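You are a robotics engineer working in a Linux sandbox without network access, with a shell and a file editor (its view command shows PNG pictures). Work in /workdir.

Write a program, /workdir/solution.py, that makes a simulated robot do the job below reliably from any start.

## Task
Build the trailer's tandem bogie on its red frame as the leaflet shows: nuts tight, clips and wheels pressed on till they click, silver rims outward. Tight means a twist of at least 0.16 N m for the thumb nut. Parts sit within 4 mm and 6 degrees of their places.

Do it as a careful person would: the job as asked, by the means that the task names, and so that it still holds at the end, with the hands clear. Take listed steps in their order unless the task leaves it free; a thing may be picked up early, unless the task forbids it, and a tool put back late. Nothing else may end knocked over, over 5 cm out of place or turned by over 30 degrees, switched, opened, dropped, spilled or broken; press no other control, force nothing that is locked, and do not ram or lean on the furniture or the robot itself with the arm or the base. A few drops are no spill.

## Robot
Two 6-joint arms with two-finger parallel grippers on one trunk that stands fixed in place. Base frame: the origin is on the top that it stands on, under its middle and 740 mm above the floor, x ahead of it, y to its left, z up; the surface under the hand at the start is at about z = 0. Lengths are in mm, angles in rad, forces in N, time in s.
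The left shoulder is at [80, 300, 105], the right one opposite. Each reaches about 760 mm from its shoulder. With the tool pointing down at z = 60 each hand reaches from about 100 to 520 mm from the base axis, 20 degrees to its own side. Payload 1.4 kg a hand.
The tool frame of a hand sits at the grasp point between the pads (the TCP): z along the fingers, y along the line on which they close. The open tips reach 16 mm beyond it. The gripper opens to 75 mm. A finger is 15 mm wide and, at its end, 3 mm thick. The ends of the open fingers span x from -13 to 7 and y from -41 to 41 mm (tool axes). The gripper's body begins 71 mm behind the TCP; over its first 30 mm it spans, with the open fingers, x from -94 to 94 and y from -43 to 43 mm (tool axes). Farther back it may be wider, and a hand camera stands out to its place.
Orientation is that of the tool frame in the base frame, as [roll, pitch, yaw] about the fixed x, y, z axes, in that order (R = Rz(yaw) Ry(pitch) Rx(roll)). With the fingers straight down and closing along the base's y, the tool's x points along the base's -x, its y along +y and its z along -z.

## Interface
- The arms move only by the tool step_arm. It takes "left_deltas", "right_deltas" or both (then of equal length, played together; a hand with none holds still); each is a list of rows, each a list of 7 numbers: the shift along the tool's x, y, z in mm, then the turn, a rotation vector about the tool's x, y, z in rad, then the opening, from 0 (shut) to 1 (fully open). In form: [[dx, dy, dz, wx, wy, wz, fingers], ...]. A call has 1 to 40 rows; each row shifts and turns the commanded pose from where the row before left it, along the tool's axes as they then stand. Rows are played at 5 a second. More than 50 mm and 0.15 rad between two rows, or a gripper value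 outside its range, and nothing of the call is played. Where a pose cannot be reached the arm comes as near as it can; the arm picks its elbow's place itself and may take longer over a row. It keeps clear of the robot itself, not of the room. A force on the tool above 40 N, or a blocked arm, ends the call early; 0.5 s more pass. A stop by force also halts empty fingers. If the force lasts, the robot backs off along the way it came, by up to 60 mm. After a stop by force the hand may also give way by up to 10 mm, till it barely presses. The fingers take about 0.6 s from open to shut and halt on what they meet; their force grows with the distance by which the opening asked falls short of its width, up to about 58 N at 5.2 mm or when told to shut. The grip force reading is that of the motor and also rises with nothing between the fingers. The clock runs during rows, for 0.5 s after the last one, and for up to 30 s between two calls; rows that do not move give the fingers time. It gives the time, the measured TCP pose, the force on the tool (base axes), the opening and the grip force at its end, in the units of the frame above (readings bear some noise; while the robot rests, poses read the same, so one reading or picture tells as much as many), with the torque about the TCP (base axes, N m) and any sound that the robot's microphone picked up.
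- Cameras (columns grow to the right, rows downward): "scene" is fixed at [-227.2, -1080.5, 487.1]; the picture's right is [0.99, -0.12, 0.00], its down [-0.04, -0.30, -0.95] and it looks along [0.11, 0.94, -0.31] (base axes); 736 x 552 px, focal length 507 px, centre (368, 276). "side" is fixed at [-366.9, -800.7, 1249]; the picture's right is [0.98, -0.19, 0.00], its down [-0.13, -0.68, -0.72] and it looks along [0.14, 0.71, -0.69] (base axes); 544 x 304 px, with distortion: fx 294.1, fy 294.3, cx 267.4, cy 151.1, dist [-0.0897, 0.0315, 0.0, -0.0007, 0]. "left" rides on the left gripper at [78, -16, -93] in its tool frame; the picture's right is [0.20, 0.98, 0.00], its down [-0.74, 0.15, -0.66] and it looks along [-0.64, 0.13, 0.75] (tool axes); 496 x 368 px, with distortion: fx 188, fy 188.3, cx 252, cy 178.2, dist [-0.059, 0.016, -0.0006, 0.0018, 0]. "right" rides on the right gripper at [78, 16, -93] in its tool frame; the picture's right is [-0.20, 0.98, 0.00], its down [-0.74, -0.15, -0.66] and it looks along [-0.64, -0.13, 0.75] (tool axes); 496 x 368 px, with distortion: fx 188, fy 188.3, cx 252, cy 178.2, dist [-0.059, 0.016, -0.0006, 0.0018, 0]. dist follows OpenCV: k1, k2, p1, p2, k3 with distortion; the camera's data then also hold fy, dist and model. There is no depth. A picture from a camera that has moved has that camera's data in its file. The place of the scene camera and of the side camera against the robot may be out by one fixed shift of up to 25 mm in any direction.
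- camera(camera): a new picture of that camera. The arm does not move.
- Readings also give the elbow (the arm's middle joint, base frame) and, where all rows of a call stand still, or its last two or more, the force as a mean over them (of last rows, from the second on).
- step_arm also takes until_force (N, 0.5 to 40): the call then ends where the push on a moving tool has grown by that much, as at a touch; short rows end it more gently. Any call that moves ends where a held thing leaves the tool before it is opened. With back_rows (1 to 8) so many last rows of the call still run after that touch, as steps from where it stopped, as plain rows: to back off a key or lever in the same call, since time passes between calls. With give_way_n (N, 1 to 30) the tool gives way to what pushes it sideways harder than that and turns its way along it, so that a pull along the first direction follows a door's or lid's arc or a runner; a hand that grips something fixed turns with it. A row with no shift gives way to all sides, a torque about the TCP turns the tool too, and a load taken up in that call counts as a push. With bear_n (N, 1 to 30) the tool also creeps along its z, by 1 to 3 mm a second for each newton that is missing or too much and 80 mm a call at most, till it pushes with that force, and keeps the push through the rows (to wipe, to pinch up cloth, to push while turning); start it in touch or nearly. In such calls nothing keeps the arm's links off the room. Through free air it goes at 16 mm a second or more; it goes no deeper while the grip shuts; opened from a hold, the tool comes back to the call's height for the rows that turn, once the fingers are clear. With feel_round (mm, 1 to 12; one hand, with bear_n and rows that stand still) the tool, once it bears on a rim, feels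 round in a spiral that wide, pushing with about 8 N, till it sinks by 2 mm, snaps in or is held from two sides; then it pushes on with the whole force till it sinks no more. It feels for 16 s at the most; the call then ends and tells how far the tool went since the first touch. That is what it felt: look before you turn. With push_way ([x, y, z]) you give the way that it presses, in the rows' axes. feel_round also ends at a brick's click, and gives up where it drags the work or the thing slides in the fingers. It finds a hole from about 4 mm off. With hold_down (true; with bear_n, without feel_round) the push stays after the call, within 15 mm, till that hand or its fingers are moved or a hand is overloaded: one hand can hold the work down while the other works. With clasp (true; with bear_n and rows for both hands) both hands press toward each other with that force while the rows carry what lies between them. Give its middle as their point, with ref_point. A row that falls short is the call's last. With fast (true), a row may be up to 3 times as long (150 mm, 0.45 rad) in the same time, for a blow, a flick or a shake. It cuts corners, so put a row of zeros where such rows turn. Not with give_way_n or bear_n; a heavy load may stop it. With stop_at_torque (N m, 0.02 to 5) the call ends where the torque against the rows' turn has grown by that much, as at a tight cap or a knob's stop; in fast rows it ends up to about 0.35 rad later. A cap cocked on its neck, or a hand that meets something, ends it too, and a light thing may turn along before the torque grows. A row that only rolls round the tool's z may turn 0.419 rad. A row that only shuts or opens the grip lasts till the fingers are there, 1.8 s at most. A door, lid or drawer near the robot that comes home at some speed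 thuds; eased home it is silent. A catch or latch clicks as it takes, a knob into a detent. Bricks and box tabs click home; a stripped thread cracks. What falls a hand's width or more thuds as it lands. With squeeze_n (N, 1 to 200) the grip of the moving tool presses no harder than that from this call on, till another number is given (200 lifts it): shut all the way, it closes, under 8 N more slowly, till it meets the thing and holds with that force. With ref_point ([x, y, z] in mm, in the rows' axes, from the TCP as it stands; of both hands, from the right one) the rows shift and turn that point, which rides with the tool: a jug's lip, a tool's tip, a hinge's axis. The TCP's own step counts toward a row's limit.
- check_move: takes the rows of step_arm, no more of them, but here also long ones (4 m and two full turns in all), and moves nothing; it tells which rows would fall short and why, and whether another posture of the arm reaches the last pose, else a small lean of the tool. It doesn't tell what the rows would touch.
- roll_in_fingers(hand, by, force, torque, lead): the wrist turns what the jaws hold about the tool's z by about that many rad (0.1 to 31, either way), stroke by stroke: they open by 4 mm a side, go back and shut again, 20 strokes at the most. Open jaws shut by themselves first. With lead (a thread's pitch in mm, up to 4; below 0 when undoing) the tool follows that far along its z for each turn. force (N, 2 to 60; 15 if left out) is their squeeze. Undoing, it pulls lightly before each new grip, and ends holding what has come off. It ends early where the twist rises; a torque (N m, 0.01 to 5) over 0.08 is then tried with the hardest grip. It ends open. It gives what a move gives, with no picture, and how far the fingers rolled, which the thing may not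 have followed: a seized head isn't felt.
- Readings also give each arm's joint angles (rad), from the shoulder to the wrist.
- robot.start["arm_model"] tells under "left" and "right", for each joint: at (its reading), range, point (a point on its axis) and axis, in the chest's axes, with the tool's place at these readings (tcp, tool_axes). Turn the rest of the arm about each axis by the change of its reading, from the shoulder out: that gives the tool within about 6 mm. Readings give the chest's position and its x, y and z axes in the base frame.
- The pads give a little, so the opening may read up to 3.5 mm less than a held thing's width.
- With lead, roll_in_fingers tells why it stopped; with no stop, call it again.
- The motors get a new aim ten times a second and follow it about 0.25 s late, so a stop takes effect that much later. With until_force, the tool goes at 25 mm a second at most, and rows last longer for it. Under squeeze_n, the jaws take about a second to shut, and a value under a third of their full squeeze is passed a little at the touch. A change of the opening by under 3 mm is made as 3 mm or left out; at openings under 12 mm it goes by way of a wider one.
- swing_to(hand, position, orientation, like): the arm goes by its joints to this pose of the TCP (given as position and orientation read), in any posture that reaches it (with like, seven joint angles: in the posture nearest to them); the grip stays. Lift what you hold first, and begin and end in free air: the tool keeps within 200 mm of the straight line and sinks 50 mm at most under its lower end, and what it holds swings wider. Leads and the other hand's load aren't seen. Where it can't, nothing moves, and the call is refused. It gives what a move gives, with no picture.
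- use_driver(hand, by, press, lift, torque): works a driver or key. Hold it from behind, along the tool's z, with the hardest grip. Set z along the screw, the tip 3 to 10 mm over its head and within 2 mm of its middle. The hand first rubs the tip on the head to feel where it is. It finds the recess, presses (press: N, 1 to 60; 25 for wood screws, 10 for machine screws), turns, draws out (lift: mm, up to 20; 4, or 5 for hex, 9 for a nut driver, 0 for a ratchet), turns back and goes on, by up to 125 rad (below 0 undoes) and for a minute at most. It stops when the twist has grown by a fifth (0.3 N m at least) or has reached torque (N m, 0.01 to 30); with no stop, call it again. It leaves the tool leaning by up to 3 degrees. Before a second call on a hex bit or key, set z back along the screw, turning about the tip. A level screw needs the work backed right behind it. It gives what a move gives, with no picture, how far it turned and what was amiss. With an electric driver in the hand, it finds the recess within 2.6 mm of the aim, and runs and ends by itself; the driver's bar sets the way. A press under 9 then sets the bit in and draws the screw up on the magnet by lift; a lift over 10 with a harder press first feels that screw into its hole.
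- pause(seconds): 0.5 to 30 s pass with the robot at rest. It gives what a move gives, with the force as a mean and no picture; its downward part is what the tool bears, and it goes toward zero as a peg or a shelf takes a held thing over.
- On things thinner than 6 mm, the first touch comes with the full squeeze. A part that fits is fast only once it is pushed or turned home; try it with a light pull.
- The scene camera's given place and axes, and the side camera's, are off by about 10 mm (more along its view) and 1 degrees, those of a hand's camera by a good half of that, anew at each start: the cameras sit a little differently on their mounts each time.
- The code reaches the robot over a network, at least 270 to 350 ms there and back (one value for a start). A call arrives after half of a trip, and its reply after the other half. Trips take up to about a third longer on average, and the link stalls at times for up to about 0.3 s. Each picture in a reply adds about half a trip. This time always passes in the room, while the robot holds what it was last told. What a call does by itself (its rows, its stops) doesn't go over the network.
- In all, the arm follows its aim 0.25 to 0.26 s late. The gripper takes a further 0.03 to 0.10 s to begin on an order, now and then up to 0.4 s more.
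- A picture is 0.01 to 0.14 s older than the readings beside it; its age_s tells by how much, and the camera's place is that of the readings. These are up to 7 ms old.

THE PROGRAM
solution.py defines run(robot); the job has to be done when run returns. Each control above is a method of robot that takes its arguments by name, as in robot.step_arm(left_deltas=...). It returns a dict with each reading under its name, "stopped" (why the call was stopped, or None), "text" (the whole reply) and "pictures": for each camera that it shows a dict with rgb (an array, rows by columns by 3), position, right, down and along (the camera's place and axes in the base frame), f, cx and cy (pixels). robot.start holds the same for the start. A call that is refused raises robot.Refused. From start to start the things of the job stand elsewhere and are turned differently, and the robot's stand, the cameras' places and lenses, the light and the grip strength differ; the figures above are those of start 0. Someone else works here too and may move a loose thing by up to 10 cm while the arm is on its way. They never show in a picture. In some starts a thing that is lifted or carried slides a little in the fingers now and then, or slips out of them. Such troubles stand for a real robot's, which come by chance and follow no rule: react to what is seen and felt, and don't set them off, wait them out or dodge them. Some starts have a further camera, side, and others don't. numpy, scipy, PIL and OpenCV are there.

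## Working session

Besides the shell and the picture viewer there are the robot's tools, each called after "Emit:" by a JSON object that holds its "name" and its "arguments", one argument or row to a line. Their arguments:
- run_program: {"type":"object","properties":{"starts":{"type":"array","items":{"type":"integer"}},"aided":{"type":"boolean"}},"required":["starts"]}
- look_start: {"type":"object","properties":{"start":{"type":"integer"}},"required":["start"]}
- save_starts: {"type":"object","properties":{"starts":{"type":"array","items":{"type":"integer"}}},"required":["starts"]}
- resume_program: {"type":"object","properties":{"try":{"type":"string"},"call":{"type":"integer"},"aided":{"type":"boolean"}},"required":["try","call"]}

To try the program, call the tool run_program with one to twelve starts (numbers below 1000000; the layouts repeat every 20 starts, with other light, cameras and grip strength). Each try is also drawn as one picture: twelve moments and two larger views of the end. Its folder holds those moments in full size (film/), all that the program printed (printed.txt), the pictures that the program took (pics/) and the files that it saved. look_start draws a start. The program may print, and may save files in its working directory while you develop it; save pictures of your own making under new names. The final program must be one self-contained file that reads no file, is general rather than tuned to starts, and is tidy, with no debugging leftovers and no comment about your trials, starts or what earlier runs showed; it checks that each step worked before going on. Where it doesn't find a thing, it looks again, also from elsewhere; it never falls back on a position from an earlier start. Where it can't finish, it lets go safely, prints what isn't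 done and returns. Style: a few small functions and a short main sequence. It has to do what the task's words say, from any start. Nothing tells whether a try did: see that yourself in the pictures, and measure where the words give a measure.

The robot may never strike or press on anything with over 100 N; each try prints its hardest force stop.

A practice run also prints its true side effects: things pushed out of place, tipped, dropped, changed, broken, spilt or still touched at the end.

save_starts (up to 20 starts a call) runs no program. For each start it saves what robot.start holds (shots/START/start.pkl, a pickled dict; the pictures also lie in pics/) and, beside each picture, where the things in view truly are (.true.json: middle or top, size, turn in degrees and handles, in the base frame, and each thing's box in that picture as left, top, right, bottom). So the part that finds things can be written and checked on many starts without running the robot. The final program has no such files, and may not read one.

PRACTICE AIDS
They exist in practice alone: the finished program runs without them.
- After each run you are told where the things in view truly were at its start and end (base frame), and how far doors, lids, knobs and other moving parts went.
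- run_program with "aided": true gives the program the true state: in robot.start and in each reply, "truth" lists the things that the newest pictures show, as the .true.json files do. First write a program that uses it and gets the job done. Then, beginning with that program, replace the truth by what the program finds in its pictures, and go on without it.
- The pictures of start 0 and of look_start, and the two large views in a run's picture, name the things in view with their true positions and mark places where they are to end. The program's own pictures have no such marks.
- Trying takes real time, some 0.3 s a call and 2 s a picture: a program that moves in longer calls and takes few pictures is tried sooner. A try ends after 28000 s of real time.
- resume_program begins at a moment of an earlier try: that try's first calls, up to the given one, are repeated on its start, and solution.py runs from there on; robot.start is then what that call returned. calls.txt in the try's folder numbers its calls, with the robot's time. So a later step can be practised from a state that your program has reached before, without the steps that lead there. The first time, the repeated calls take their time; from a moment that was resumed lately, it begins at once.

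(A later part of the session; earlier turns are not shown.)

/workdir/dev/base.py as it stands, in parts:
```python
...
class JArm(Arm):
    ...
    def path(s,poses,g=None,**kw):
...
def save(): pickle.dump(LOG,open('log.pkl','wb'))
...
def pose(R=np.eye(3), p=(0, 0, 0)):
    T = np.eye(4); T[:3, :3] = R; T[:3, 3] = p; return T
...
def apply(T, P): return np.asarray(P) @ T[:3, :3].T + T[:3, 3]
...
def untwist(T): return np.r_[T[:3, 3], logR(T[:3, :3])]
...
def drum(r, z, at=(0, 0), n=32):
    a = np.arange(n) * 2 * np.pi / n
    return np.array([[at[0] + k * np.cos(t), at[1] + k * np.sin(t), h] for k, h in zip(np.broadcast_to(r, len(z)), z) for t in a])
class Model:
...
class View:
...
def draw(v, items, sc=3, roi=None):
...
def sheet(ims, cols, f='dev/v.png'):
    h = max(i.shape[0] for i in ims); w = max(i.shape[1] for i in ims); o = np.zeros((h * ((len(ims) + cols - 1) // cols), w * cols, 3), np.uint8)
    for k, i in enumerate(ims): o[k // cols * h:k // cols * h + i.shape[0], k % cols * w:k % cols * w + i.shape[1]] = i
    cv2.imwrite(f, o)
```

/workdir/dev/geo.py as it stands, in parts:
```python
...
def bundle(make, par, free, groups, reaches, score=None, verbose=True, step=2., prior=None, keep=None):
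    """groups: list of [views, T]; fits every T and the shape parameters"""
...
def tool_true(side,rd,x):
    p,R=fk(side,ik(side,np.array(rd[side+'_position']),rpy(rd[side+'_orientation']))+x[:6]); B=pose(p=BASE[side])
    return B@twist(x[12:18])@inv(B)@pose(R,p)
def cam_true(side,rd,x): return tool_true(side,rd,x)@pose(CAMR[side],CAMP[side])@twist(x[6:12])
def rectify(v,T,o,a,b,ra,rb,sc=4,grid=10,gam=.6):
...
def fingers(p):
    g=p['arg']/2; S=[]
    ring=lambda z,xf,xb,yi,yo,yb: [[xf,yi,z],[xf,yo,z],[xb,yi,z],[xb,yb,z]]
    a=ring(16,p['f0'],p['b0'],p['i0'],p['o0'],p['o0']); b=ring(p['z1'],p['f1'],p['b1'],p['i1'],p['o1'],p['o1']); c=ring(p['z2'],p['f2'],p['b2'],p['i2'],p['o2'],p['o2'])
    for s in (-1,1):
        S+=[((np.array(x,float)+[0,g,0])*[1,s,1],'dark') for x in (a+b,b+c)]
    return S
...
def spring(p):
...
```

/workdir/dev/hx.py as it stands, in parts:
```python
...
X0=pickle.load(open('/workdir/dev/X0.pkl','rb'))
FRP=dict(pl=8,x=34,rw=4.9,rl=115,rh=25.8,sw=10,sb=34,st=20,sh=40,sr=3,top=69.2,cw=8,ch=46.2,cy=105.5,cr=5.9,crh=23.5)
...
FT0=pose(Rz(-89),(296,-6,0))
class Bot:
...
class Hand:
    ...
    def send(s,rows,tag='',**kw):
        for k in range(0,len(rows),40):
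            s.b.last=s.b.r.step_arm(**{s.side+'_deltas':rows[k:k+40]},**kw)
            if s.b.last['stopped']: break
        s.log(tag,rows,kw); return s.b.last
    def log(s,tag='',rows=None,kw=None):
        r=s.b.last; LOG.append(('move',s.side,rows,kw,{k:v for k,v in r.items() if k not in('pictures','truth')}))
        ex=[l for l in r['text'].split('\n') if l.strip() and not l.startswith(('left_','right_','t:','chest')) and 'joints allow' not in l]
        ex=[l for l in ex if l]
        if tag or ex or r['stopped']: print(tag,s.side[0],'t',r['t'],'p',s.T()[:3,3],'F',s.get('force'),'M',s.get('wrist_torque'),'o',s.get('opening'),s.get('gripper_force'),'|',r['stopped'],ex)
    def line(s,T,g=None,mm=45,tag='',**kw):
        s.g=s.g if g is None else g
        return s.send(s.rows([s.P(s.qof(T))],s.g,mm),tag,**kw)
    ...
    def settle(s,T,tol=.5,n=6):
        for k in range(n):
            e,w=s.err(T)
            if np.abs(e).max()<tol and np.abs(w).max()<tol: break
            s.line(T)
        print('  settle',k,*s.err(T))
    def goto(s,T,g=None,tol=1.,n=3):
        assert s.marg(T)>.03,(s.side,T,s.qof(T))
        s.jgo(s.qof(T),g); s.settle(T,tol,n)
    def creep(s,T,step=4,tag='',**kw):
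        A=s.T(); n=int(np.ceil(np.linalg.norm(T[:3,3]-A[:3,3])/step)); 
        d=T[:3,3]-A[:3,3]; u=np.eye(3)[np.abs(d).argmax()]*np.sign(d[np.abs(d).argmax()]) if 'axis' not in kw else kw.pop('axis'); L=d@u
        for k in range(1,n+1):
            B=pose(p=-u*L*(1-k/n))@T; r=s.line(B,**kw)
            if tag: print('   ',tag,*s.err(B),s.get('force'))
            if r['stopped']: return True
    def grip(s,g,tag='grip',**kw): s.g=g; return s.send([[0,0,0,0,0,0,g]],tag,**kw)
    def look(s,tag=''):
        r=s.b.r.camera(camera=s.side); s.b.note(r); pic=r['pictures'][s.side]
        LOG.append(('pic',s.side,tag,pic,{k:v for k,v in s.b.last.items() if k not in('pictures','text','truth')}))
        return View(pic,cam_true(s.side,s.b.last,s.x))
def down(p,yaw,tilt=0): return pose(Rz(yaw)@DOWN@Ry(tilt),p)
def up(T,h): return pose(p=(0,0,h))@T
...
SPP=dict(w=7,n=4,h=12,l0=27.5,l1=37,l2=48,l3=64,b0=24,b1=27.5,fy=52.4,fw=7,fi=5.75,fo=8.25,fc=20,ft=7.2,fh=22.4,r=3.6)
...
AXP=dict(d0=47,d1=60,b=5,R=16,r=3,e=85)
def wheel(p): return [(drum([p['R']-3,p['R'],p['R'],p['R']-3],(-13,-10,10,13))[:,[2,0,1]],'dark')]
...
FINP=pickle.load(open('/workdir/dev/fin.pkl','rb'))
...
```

View /workdir/dev/v.png

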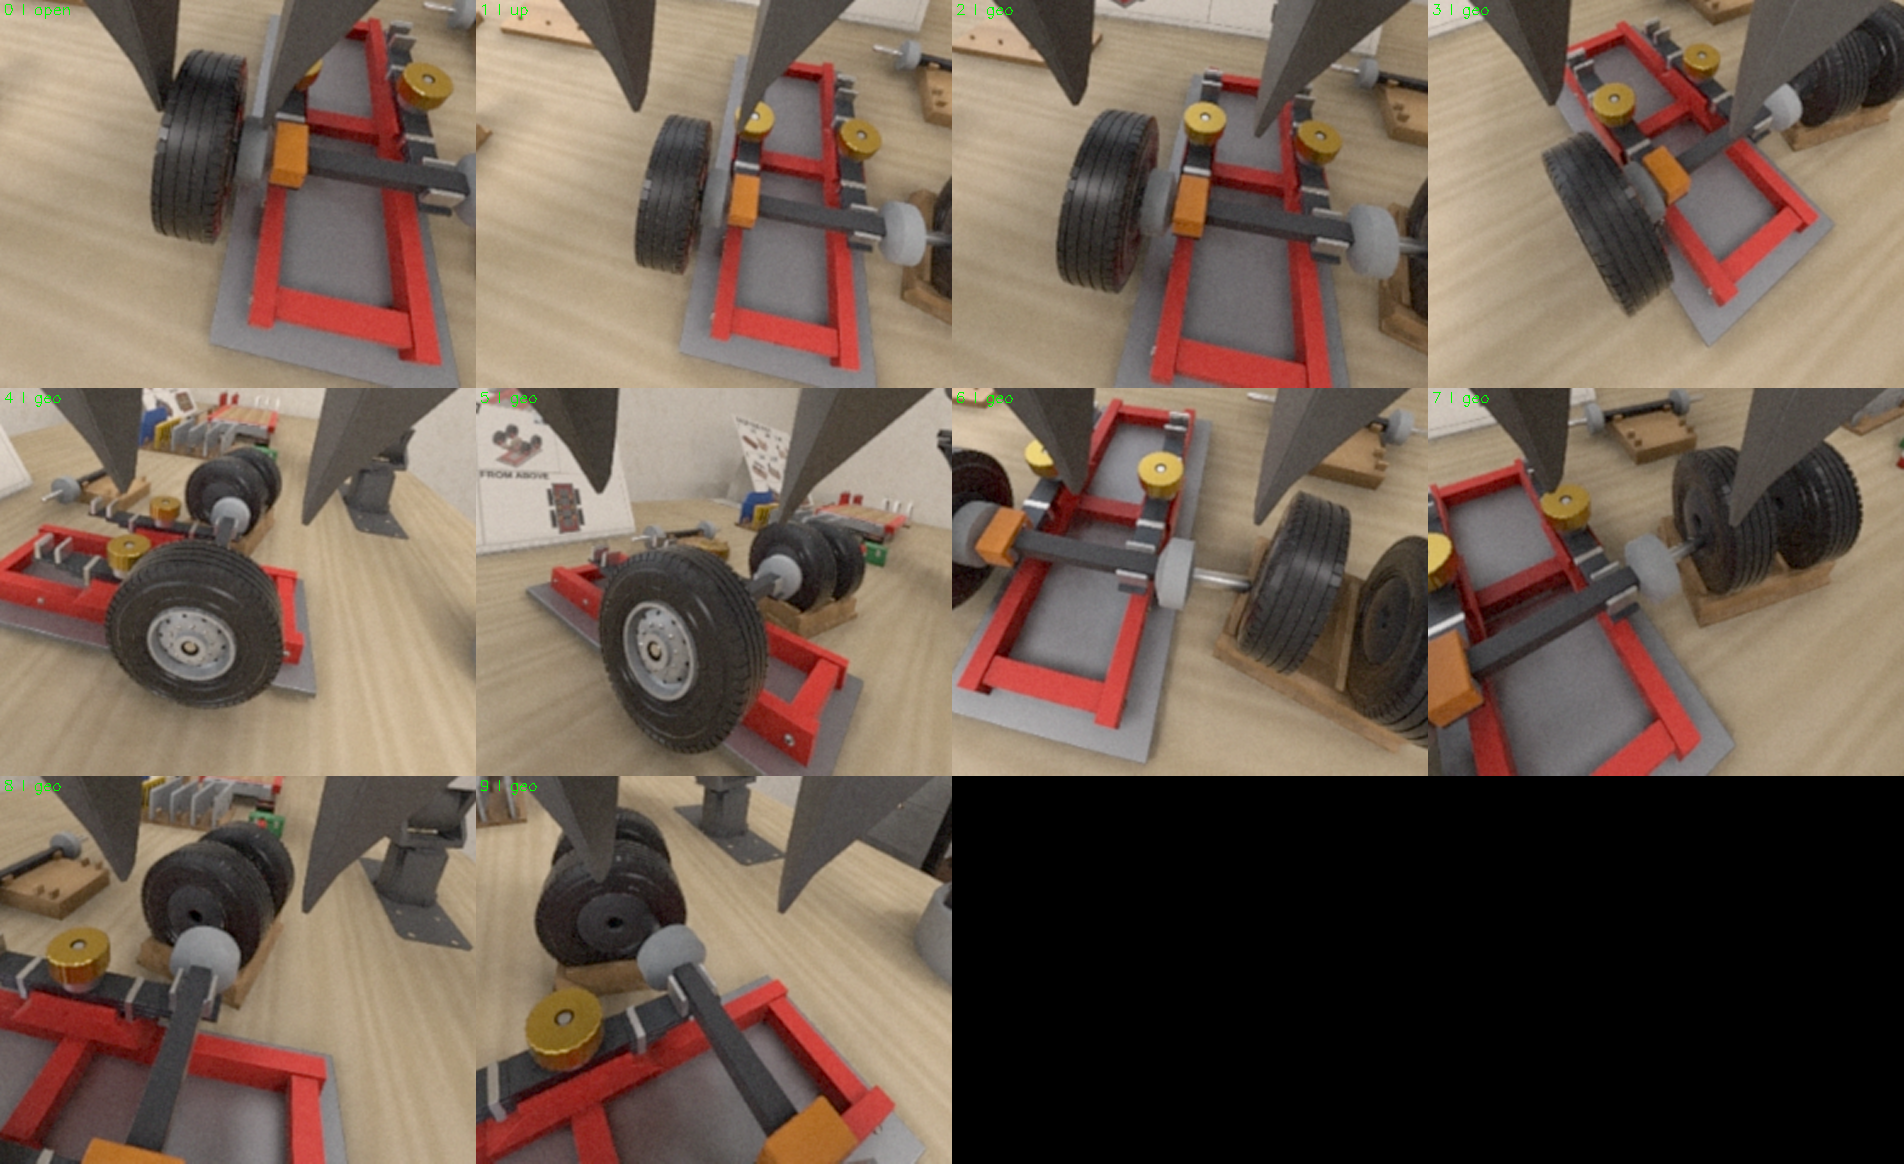

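```bash
cd /workdir; head -16 runs/023_start0/printed.txt; python - <<'E'
import pickle
for r in ('023','024','021'):
  for e in pickle.load(open(f'runs/{r}_start0/log.pkl','rb')):
    if e[0]=='move' and 'heard' in e[4]['text']: print(r,e[4]['t'],[l for l in e[4]['text'].split('\n') if 'heard' in l],[k for k in e[4] if not k.startswith(('left','right'))])
E
```

```text
  settle 5 [ 0.21 -0.27 -0.8 ] [ 0.12  0.1  -0.02]
    d [0.55 0.8  0.84] [-0.09 -0.13 -0.04] [-1.4, 2.3, -1.7]
    d [-0.28  0.56  0.8 ] [-0.   -0.07  0.2 ] [-0.7, -0.4, -1.6]
    d [-0.    1.4  -0.59] [0.05 0.11 0.03] [-1.9, 1.8, -1.4]
    d [-0.13 -0.42 -0.06] [0.08 0.11 0.03] [-2.2, 1.4, -1.4]
    d [-0.66  0.03  0.08] [-0.08 -0.01 -0.26] [-0.7, 1.3, -1.3]
    d [-0.19  0.07 -0.25] [-0.07 -0.   -0.26] [-3.0, 3.5, -2.6]
    d [ 0.17 -0.1   0.3 ] [ 0.14 -0.11  0.08] [-2.1, 3.2, -2.7]
    d [-0.16  0.44 -0.21] [0.15 0.   0.2 ] [-1.3, 2.4, -2.4]
    d [ 0.32  0.36 -0.21] [ 0.26  0.24 -0.02] [-1.6, 2.0, -3.7]
    d [-0.21  0.01  0.22] [0.06 0.12 0.03] [-1.9, 2.0, -1.2]
    d [ 0.15 -0.04  0.35] [-0.09 -0.12  0.07] [0.7, -0.6, -0.7]
    d [-1.18 -0.28  0.59] [-0.07 -0.11 -0.04] [-0.5, 3.0, -1.3]
   T bogie frame [296.0, -6.0, 35.0] -89.0 0 {}
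   T trailer wheel [242.0, 66.0, 58.0] 95.0 91 {}
   T trailer wheel [259.0, -117.0, 50.0] -105.0 90 {}
021 965.5 ['heard: snap'] ['stopped', 'text', 't', 'chest position', 'chest axes', 'heard']
```

```bash
cd /workdir/dev; cat > t.py <<'E'
from hx import *
L=[e for e in pickle.load(open('../runs/024_start0/log.pkl','rb')) if e[0]=='pic']
V=[]
for e in L:
    v=View(e[3],cam_true(e[1],e[4],X0[e[1]])); T=tool_true(e[1],e[4],X0[e[1]])
    v.cover=[(Model(fingers({**FINP,'arg':e[4][e[1]+'_opening']})),T),(Model(wheel(dict(R=43))),FT0@pose(p=(-70.5,-52.4,57)))]
    G=[[[v],FT0,FT0]]; bundle(frame,dict(FRP),[],G,[4,2,2],redscore,False,prior=[2,2,2,.01,.01,.01]); F=G[0][1]; print(untwist(inv(FT0)@F)*[1,1,1,57,57,57])
    v.T=FT0@inv(F)@v.T; V.append(v)
pickle.dump(V,open('V24.pkl','wb'))
ims=[rectify(V[k],FT0,(0,-52.4,z),(1,0,0),(0,1,0),(-100,100),(-25,25),sc=9,grid=5) for k,z in ((2,57),(6,57),(2,67),(6,62))]
sheet(ims,1,'v.png')
E
python t.py
```

```text
[ 0.24 -0.57 -0.3   0.14  0.06 -0.  ]
[ 0.48 -0.73 -0.56  0.01 -0.19 -0.01]
[ 0.25 -0.06  0.16  0.13 -0.13 -0.1 ]
[ 0.07 -1.41 -0.12  0.15 -0.13 -0.2 ]
[-0.06  0.22 -0.23 -0.2   0.04 -0.2 ]
[ 0.18 -0.27 -0.14 -0.05  0.04 -0.16]
[-0.66 -1.17  0.13  0.09  0.3  -0.05]
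[ 0.13 -0.5   0.37  0.01 -0.06 -0.12]
[-0.01  0.36 -0.75 -0.17  0.03 -0.05]
[ 0.49 -1.17 -0.75 -0.51 -0.06 -0.14]
```

View /workdir/dev/v.png

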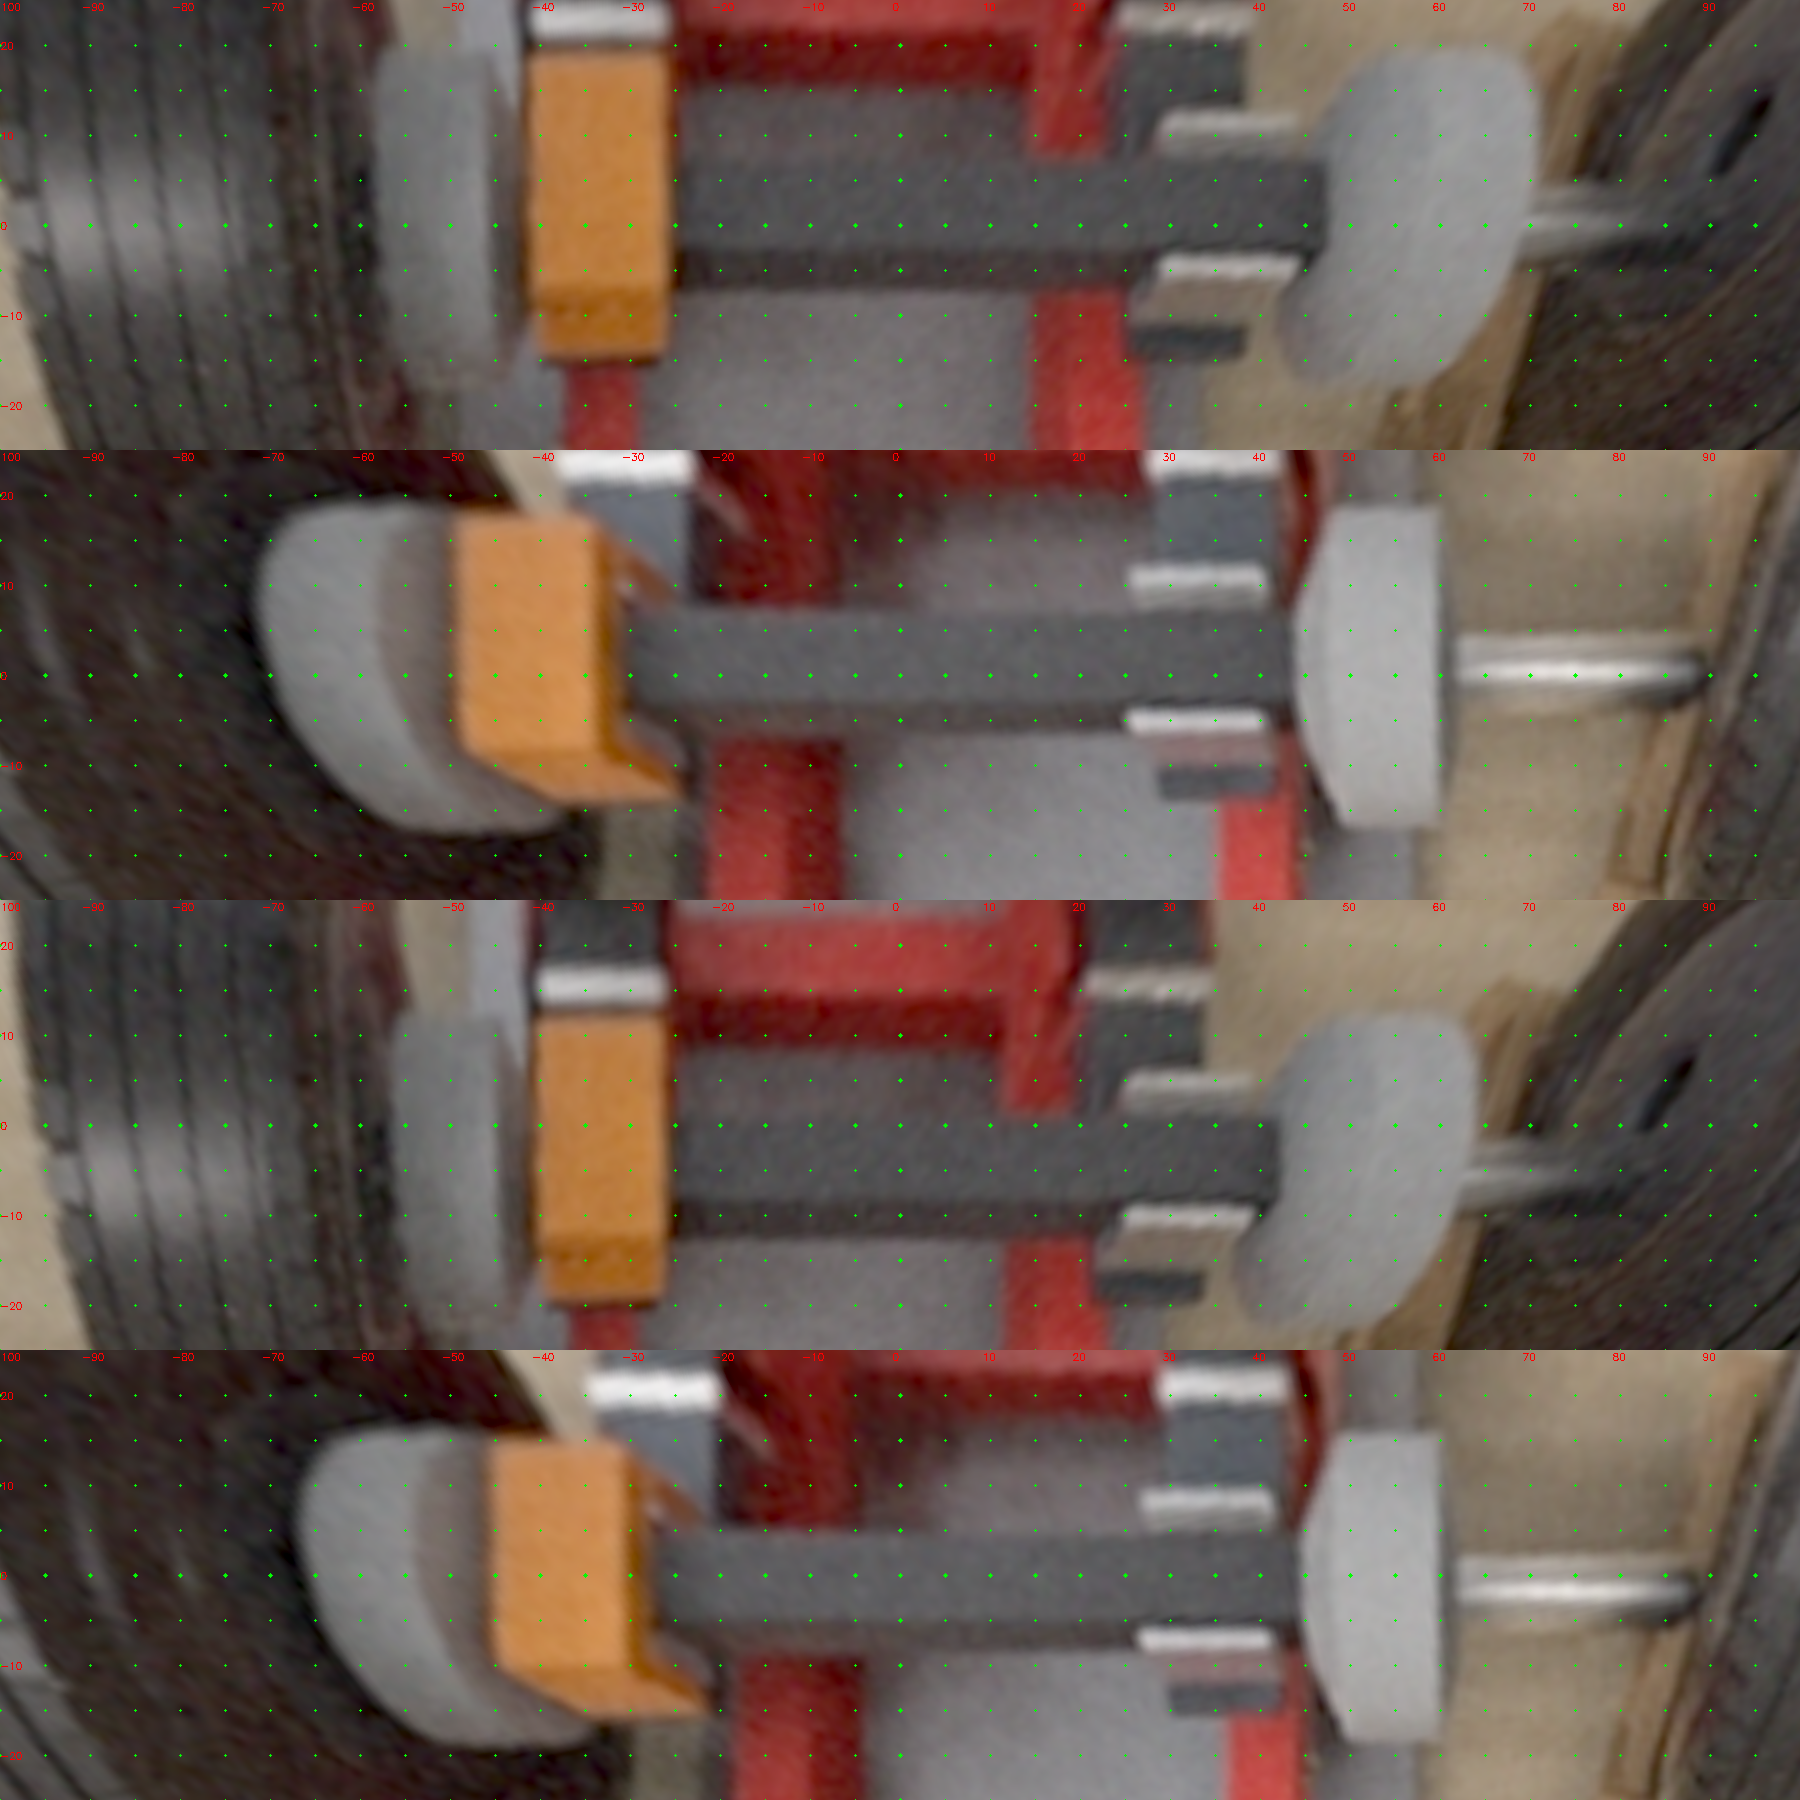

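```bash
cd /workdir/dev; cat > t.py <<'E'
from hx import *
V=pickle.load(open('V24.pkl','rb'))
def clipm(p): return [(box((-p['w'],p['w']),(-p['l'],p['l']),(p['t'],p['h'])),'o')]+[(box((-p['w'],p['w']),(s*p['i'],s*p['l']),(p['b'],p['t'])),'o') for s in(-1,1)]
CP=dict(w=7,l=12,t=12,h=15,i=9,b=0); TC=FT0@pose(p=(-34,-52.4,52.5))
sp=Model(spring(SPP)); cov=[(sp,FT0@pose(p=(s*34,0,40))) for s in(-1,1)]
old=[v.cover for v in V]
for v in V: v.cover=v.cover+cov+[(Model(clipm(CP)),TC)]
p=dict(AXP,d0=45.5,e=86); G=[[V,FT0@pose(p=(2.5,-52.4,57))]]
m,_=bundle(axle,p,['d0','d1','b','R','r','e'],G,[3,2,2,1.5,1.5]); TA=G[0][1]; print(untwist(inv(FT0)@TA)*[1,1,1,57,57,57])
for v,o in zip(V,old): v.cover=o+cov+[(m,TA)]
G=[[V,TC,TC]]; mc,_=bundle(clipm,CP,['w','l','t','h','i'],G,[2,2,1.5,1.5],step=1.5); TC=G[0][1]; print(untwist(inv(FT0)@TC)*[1,1,1,57,57,57])
def wheelm(p):
    return [(drum([p['r0'],p['r1'],p['R'],p['R'],p['r1'],p['r0']],(-p['w0'],-p['w1'],-p['w2'],p['w2'],p['w1'],p['w0']),n=48)[:,[2,0,1]],'dark'),(drum(p['rr'],(-p['w0']-.05,-p['w0']+1))[:,[2,0,1]],'s')]
WP=dict(r0=34,r1=40,R=43,w0=13,w1=12,w2=9,rr=22)
for v,o in zip(V,old): v.cover=o[:1]+[(m,TA)]
TW=FT0@pose(p=(-70.5,-52.4,57)); G=[[V[:6],TW,TW]]; mw,_=bundle(wheelm,WP,['r1','R','w0','w1','w2','rr'],G,[3,2,2,1.5,1.5],step=3,prior=[9,9,9,.01,.1,.1]); TW=G[0][1]; print(untwist(inv(FT0)@TW)*[1,1,1,57,57,57])
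NP=dict(R=12.5,h=11,r=3.3); G=[[V,FT0@pose(p=(s*34,0,60)),FT0@pose(p=(s*34,0,60))] for s in(-1,1)]
for v,o in zip(V,old): v.cover=o+[(m,TA)]
mn,_=bundle(washer,NP,['R','h','r'],G,[2,2,1.5],prior=[2,2,.1,.01,.01,.01]); print([untwist(inv(FT0)@g[1])[:3] for g in G])
for v in V: v.cover=[]
sheet([draw(V[k],[(m,TA),(mc,TC),(mw,TW)]+[(mn,g[1]) for g in G],5,(190,130)) for k in (0,2,4,5)],2,'v.png')
E
python t.py
```

```text
{'d0': 45.94, 'd1': 58.81, 'b': 4.78, 'R': 16.04, 'r': 3.22, 'e': 84.99} res 0.36 0.65
[  3.06 -52.61  57.21   1.47   0.24   0.23]
{'w': 6.81, 'l': 11.86, 't': 11.65, 'h': 15.35, 'i': 9.0} res 0.29 0.71
[-33.81 -52.89  52.48   0.6    0.58   0.29]
{'r1': 39.61, 'R': 42.94, 'w0': 12.76, 'w1': 12.28, 'w2': 8.93, 'rr': 21.84} res 0.53 0.54
[-70.94 -52.73  57.09   0.03   0.17   0.44]
{'R': 12.56, 'h': 10.67, 'r': 3.24} res 0.33 0.83
[array([-33.91,   0.11,  60.  ]), array([34.18,  0.02, 59.99])]
```

View /workdir/dev/v.png

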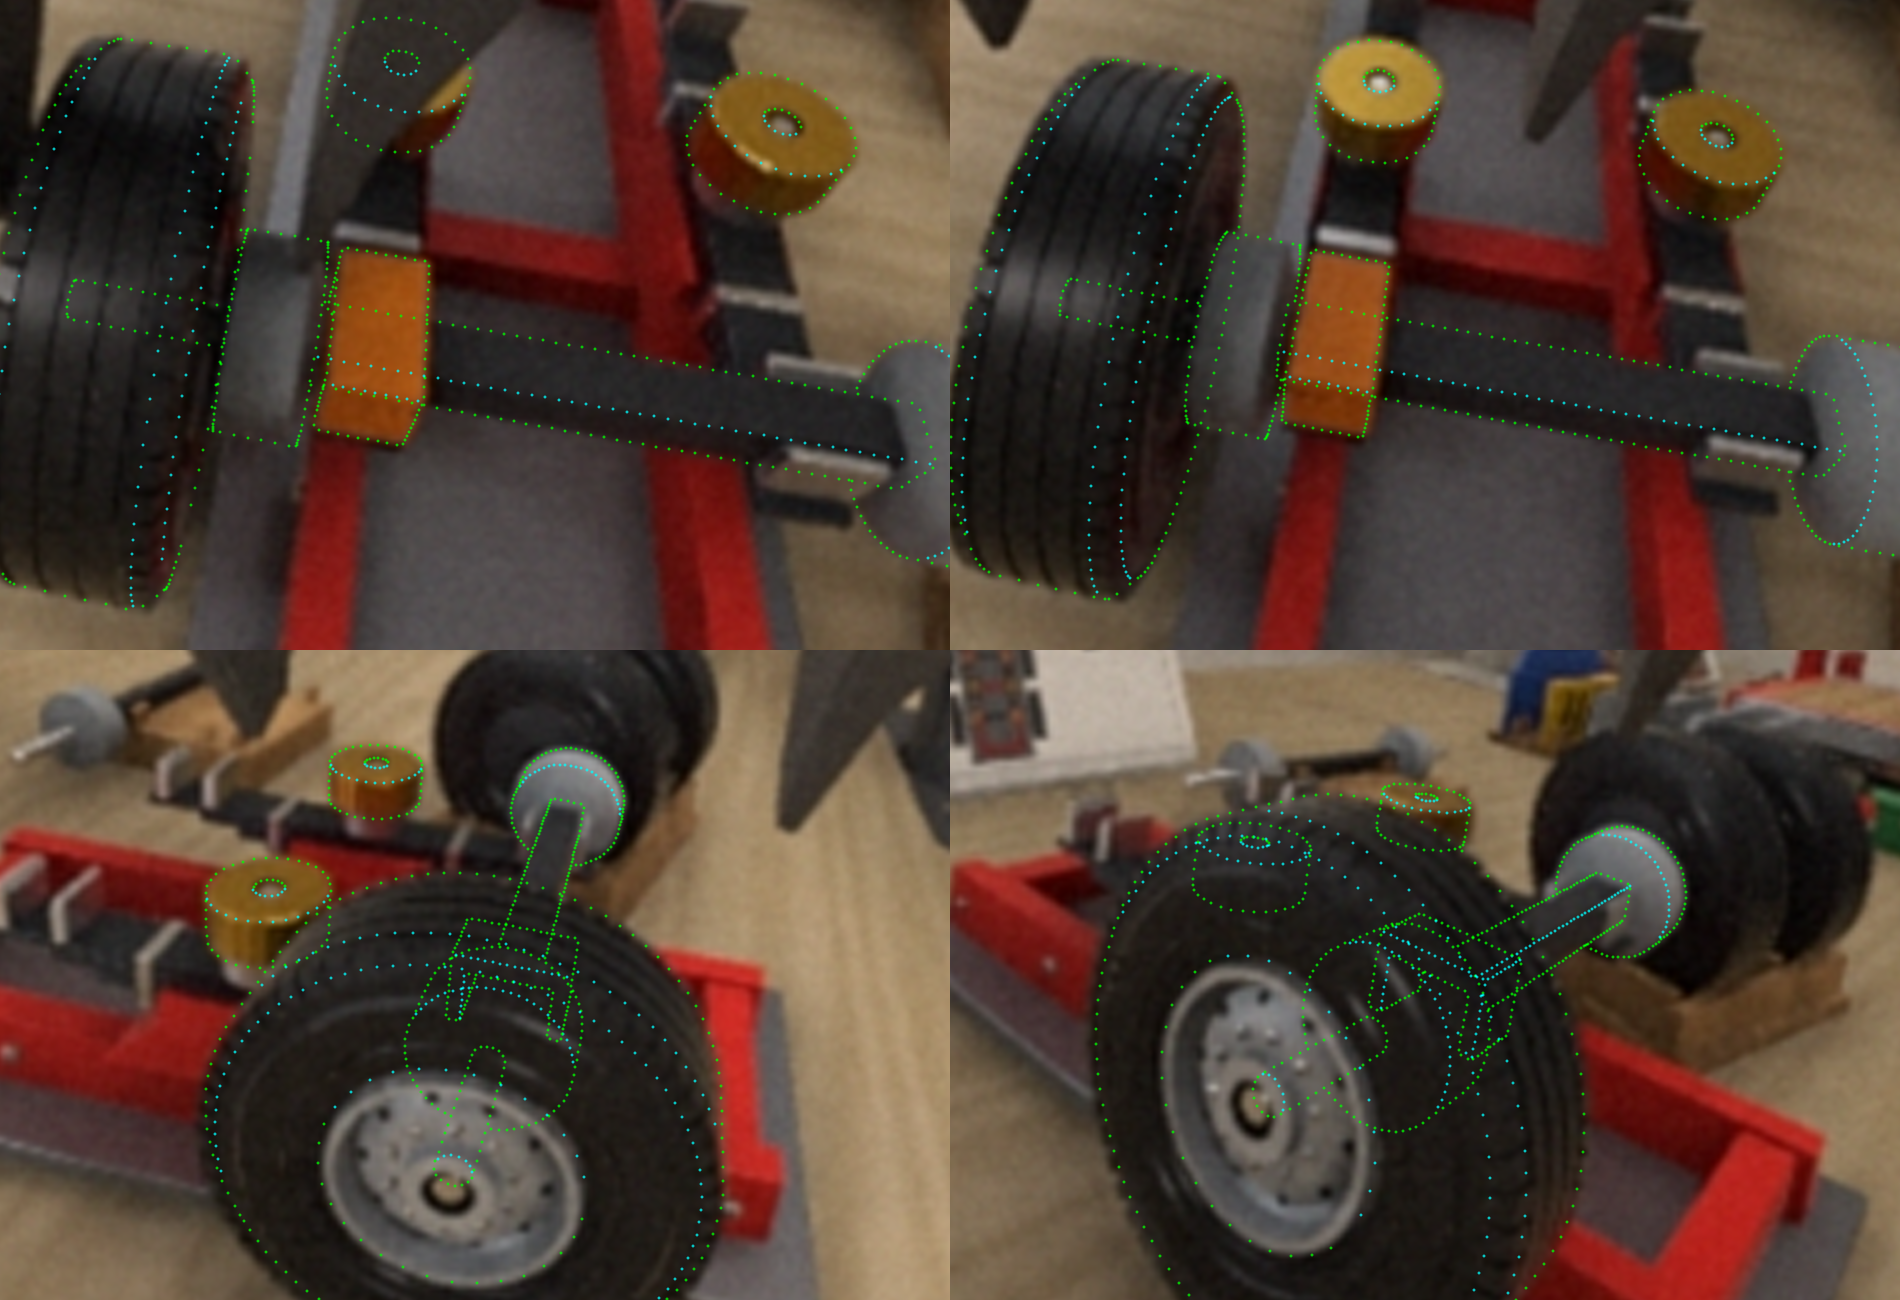

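```bash
cd /workdir; tail -1 runs/024_start0/calls.txt; cat > solution.py <<'E'
import sys; sys.path.insert(0,'/workdir/dev')
from hx import *
def run(robot):
    b=Bot(robot); L,R=b.L,b.R
    S=down(apply(FT0,(-55.5,-52.4,63.5+16)),1,0)@pose(p=(-1,0,0))
    L.goto(up(S,60),.9); L.creep(S,6); L.settle(S,.6); L.look('at')
    for f in (8,15,22,30,40,200):
        L.grip(0,squeeze_n=f); L.send([[0,0,0,0,0,0,0]]*3,'hold'); L.look('pinch')
        for n in ('trailer','axle','frame'): t=min([t for t in b.seen if t['name'] in (n,'trailer wheel' if n=='trailer' else '','bogie frame' if n=='frame' else '')],key=lambda t:np.linalg.norm(np.array(t['centre'])-[243,30,57])); print('  ',n,t['centre'],t['tilt'])
    L.grip(.9); L.line(up(S,60)); L.look('after')
    save()
E
```

```text
682 1069.5 s camera
```

Emit:
{"name": "resume_program", "arguments": {
  "try": "024_start0",
  "call": 682,
  "aided": true
}}

```text
start 0: the program ran to its end; ended at 1123 s after 41 calls; force stops 0; side effects: none; picture: runs/025_start0/film.png
truly, at the start (base frame, mm): bogie frame middle [296.0, -6.0, 35.0], turned -89.0 degrees; leaf spring middle [484.0, 436.0, 11.0], turned 146.0 degrees; clamp washer middle [536.0, 302.0, 4.0], turned 71.0 degrees; leaf spring middle [263.0, 142.0, 11.0], turned 58.0 degrees; clamp washer middle [412.0, 546.0, 4.0], turned 48.0 degrees; axle middle [236.0, -311.0, 16.0], turned -2.0 degrees; axle middle [444.0, -175.0, 23.0], turned -95.0 degrees; thumb nut middle [477.0, 40.0, 6.0], turned -29.0 degrees; thumb nut middle [482.0, -54.0, 6.0], turned 23.0 degrees; trailer wheel middle [243.0, 324.0, 50.0], turned -96.0 degrees; trailer wheel middle [259.0, -117.0, 50.0], turned -105.0 degrees; trailer wheel middle [237.0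, 267.0, 50.0], turned -96.0 degrees; trailer wheel middle [244.0, -173.0, 50.0], turned -105.0 degrees; axle clip middle [316.0, 315.0, 7.0], turned -34.0 degrees; axle clip middle [223.0, 420.0, 7.0], turned -148.0 degrees; axle clip middle [598.0, 330.0, 7.0], turned 138.0 degrees
truly, at the end (base frame, mm): bogie frame middle [296.0, -6.0, 35.0], turned -89.0 degrees; leaf spring middle [297.0, -40.0, 51.0], turned 92.0 degrees; clamp washer middle [296.0, -40.0, 56.0], turned 71.0 degrees; leaf spring middle [295.0, 28.0, 51.0], turned 91.0 degrees; axle middle [244.0, -8.0, 57.0], turned 92.0 degrees; axle middle [442.0, -173.0, 23.0], turned -95.0 degrees; thumb nut middle [295.0, 28.0, 65.0], turned -38.0 degrees; thumb nut middle [297.0, -40.0, 65.0], turned 10.0 degrees; trailer wheel middle [242.0, 64.0, 57.0], turned 6.0 degrees; trailer wheel middle [259.0, -117.0, 50.0], turned -105.0 degrees; trailer wheel middle [237.0, 268.0, 50.0], turned 174.0 degrees; trailer wheel middle [244.0, -173.0, 50.0], turned -105.0 degrees; axle clip middle [316.0, 315.0, 7.0], turned -34.0 degrees; axle clip middle [223.0, 420.0, 7.0], turned -148.0 degrees; axle clip middle [243.0, 27.0, 62.0], turned -87.0 degrees; model toolbox middle [235.0, -438.0, 16.0], turned -90.0 degrees
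  settle 1 [-0.13  0.07  0.68] [-0.11  0.41 -0.08]
  settle 5 [ 0.14  0.55 -1.05] [0.04 0.12 0.2 ]
grip l t 1101.0 p [243.88  49.24  78.55] F [-2.0, 0.1, -2.1] M [-0.05, -0.03, 0.01] o 57.0 10.4 | None []
hold l t 1102.6 p [243.88  49.24  78.55] F [-1.2, 1.3, -2.0] M [-0.09, -0.01, 0.02] o 57.0 10.6 | None []
   trailer [242.0, 64.0, 57.0] 90
   axle [244.0, -9.0, 57.0] 90
   frame [296.0, -6.0, 35.0] 0
grip l t 1104.1 p [243.88  49.24  78.55] F [-1.2, 0.8, -1.4] M [-0.05, -0.04, 0.02] o 56.8 10.6 | None []
hold l t 1105.5 p [243.88  49.24  78.55] F [-0.8, 1.3, -1.1] M [-0.07, -0.05, 0.03] o 56.8 10.3 | None []
   trailer [242.0, 64.0, 57.0] 90
   axle [244.0, -9.0, 57.0] 90
   frame [296.0, -6.0, 35.0] 0
grip l t 1107.7 p [243.68  48.95  78.54] F [-2.6, 0.8, -1.7] M [0.13, -0.02, 0.0] o 56.3 17.3 | None []
hold l t 1109.1 p [243.98  49.14  78.55] F [-3.2, 1.4, -2.3] M [0.11, -0.01, -0.03] o 56.3 16.9 | None []
   trailer [242.0, 64.0, 56.0] 89
   axle [244.0, -9.0, 57.0] 90
   frame [296.0, -6.0, 35.0] 0
grip l t 1110.7 p [244.18  49.03  78.95] F [0.1, -1.4, -1.3] M [0.38, -0.05, 0.04] o 55.2 28.8 | None ['heard: snap']
hold l t 1112.2 p [244.18  48.93  78.85] F [-0.1, -0.2, -1.3] M [0.36, 0.01, -0.01] o 55.2 28.3 | None []
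   trailer [242.0, 63.0, 57.0] 90
   axle [244.0, -9.0, 57.0] 90
   frame [296.0, -6.0, 35.0] 0
grip l t 1114.3 p [244.08  48.93  78.95] F [-1.3, 0.6, -1.3] M [0.42, -0.02, 0.03] o 55.2 34.8 | None []
hold l t 1115.8 p [244.08  48.93  78.95] F [-0.8, -0.6, -0.9] M [0.37, -0.03, 0.01] o 55.2 35.1 | None []
   trailer [242.0, 63.0, 57.0] 89
   axle [244.0, -9.0, 57.0] 90
   frame [296.0, -6.0, 35.0] 0
grip l t 1117.8 p [243.9   47.47  89.34] F [0.0, 3.9, 6.0] M [-0.76, -0.08, 0.19] o 52.4 57.8 | None ['heard: pop']
hold l t 1119.2 p [244.1   47.36  89.84] F [-0.1, 3.1, 6.5] M [-0.87, -0.07, 0.17] o 52.1 58.3 | None []
   trailer [242.0, 62.0, 67.0] 84
   axle [244.0, -9.0, 60.0] 90
   frame [296.0, -6.0, 35.0] 0
grip l t 1121.0 p [244.33  46.28  86.3 ] F [1.0, 0.1, 0.9] M [0.04, 0.08, -0.03] o 67.1 0.0 | None []
```

```bash
cd /workdir
cat > solution.py <<'E'
import sys; sys.path.insert(0,'/workdir/dev')
from hx import *
def run(robot):
    b=Bot(robot); L,R=b.L,b.R
    S=down(apply(FT0,(-55.5,-52.4+13.2,50+16)),1,0)
    L.goto(up(S,70),.9); L.creep(S,6); L.settle(S,.6); L.look('at')
    for f in (15,24,30,36,42,48,54,200):
        L.grip(0,squeeze_n=f); L.look('pinch')
        print([(t['name'][-5:],t['centre'],t['tilt']) for t in b.seen if np.linalg.norm(np.array(t['centre'])-[243,30,57])<45])
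        if 'pop' in b.last['text']: break
    L.grip(.9); L.line(up(S,60)); L.look('after')
    save()
E
```

```text
(no output)
```

Emit:
{"name": "resume_program", "arguments": {
  "try": "024_start0",
  "call": 682,
  "aided": true
}}

```text
start 0: the program ran to its end; ended at 1120 s after 42 calls; force stops 0; side effects: none; picture: runs/026_start0/film.png
truly, at the start (base frame, mm): bogie frame middle [296.0, -6.0, 35.0], turned -89.0 degrees; leaf spring middle [484.0, 436.0, 11.0], turned 146.0 degrees; clamp washer middle [536.0, 302.0, 4.0], turned 71.0 degrees; leaf spring middle [263.0, 142.0, 11.0], turned 58.0 degrees; clamp washer middle [412.0, 546.0, 4.0], turned 48.0 degrees; axle middle [236.0, -311.0, 16.0], turned -2.0 degrees; axle middle [444.0, -175.0, 23.0], turned -95.0 degrees; thumb nut middle [477.0, 40.0, 6.0], turned -29.0 degrees; thumb nut middle [482.0, -54.0, 6.0], turned 23.0 degrees; trailer wheel middle [243.0, 324.0, 50.0], turned -96.0 degrees; trailer wheel middle [259.0, -117.0, 50.0], turned -105.0 degrees; trailer wheel middle [237.0, 267.0, 50.0], turned -96.0 degrees; trailer wheel middle [244.0, -173.0, 50.0], turned -105.0 degrees; axle clip middle [316.0, 315.0, 7.0], turned -34.0 degrees; axle clip middle [223.0, 420.0, 7.0], turned -148.0 degrees; axle clip middle [598.0, 330.0, 7.0], turned 138.0 degrees
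truly, at the end (base frame, mm): bogie frame middle [296.0, -6.0, 35.0], turned -89.0 degrees; leaf spring middle [297.0, -40.0, 51.0], turned 92.0 degrees; clamp washer middle [296.0, -40.0, 56.0], turned 71.0 degrees; leaf spring middle [295.0, 28.0, 51.0], turned 92.0 degrees; axle middle [244.0, -9.0, 57.0], turned 92.0 degrees; axle middle [442.0, -173.0, 23.0], turned -95.0 degrees; thumb nut middle [295.0, 28.0, 65.0], turned -38.0 degrees; thumb nut middle [297.0, -40.0, 65.0], turned 10.0 degrees; trailer wheel middle [241.0, 63.0, 57.0], turned 6.0 degrees; trailer wheel middle [259.0, -117.0, 50.0], turned -105.0 degrees; trailer wheel middle [237.0, 268.0, 50.0], turned 174.0 degrees; trailer wheel middle [244.0, -173.0, 50.0], turned -105.0 degrees; axle clip middle [316.0, 315.0, 7.0], turned -34.0 degrees; axle clip middle [223.0, 420.0, 7.0], turned -148.0 degrees; axle clip middle [243.0, 26.0, 60.0], turned -88.0 degrees; model toolbox middle [235.0, -438.0, 16.0], turned -90.0 degrees
  settle 2 [-0.8   1.99 -1.18] [0.35 0.13 0.27]
  settle 5 [-0.74  0.92 -1.14] [ 0.23  0.41 -0.01]
grip l t 1104.1 p [255.59  49.24  65.01] F [1.6, -1.7, -1.0] M [0.08, 0.08, -0.04] o 56.5 13.7 | None []
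[('axle', [244.0, -9.0, 57.0], 90), ('wheel', [241.0, 64.0, 56.0], 90), (' clip', [243.0, 27.0, 60.0], 0)]
grip l t 1106.2 p [255.99  49.34  65.1 ] F [0.5, -1.3, -0.5] M [0.13, 0.07, -0.05] o 55.9 19.4 | None []
[('axle', [244.0, -9.0, 57.0], 90), ('wheel', [242.0, 64.0, 56.0], 90), (' clip', [243.0, 27.0, 60.0], 0)]
grip l t 1107.7 p [255.79  48.95  65.09] F [0.5, -1.3, -0.1] M [0.1, 0.09, -0.05] o 55.4 26.6 | None ['heard: snap']
[('axle', [244.0, -9.0, 57.0], 90), ('wheel', [242.0, 63.0, 57.0], 91), (' clip', [243.0, 27.0, 60.0], 0)]
grip l t 1109.7 p [255.79  48.85  65.09] F [1.8, -1.4, -1.3] M [0.13, 0.1, -0.06] o 55.2 34.1 | None []
[('axle', [244.0, -9.0, 57.0], 90), ('wheel', [242.0, 63.0, 57.0], 91), (' clip', [243.0, 27.0, 60.0], 0)]
grip l t 1111.3 p [255.79  48.85  65.09] F [1.2, -1.7, -0.1] M [0.19, 0.15, -0.1] o 55.2 34.3 | None []
[('axle', [244.0, -9.0, 57.0], 90), ('wheel', [242.0, 63.0, 57.0], 91), (' clip', [243.0, 27.0, 60.0], 0)]
grip l t 1112.9 p [255.59  48.57  64.96] F [1.2, -1.9, -0.6] M [0.16, 0.14, 0.03] o 55.2 45.5 | None []
[('axle', [244.0, -9.0, 57.0], 90), ('wheel', [242.0, 63.0, 57.0], 91), (' clip', [243.0, 27.0, 60.0], 0)]
grip l t 1114.4 p [255.89  48.76  64.97] F [0.2, -1.0, -0.9] M [0.15, 0.1, -0.04] o 55.0 57.7 | None []
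[('axle', [244.0, -9.0, 57.0], 90), ('wheel', [242.0, 63.0, 57.0], 91), (' clip', [243.0, 26.0, 60.0], 0)]
grip l t 1116.0 p [255.89  48.76  64.97] F [0.5, -2.1, -1.2] M [0.1, 0.08, -0.05] o 55.0 57.9 | None []
[('axle', [244.0, -9.0, 57.0], 90), ('wheel', [242.0, 63.0, 57.0], 91), (' clip', [243.0, 26.0, 60.0], 0)]
grip l t 1117.9 p [255.69  48.57  64.96] F [1.2, -0.8, -0.3] M [-0.01, 0.02, 0.02] o 67.1 0.1 | None []
```

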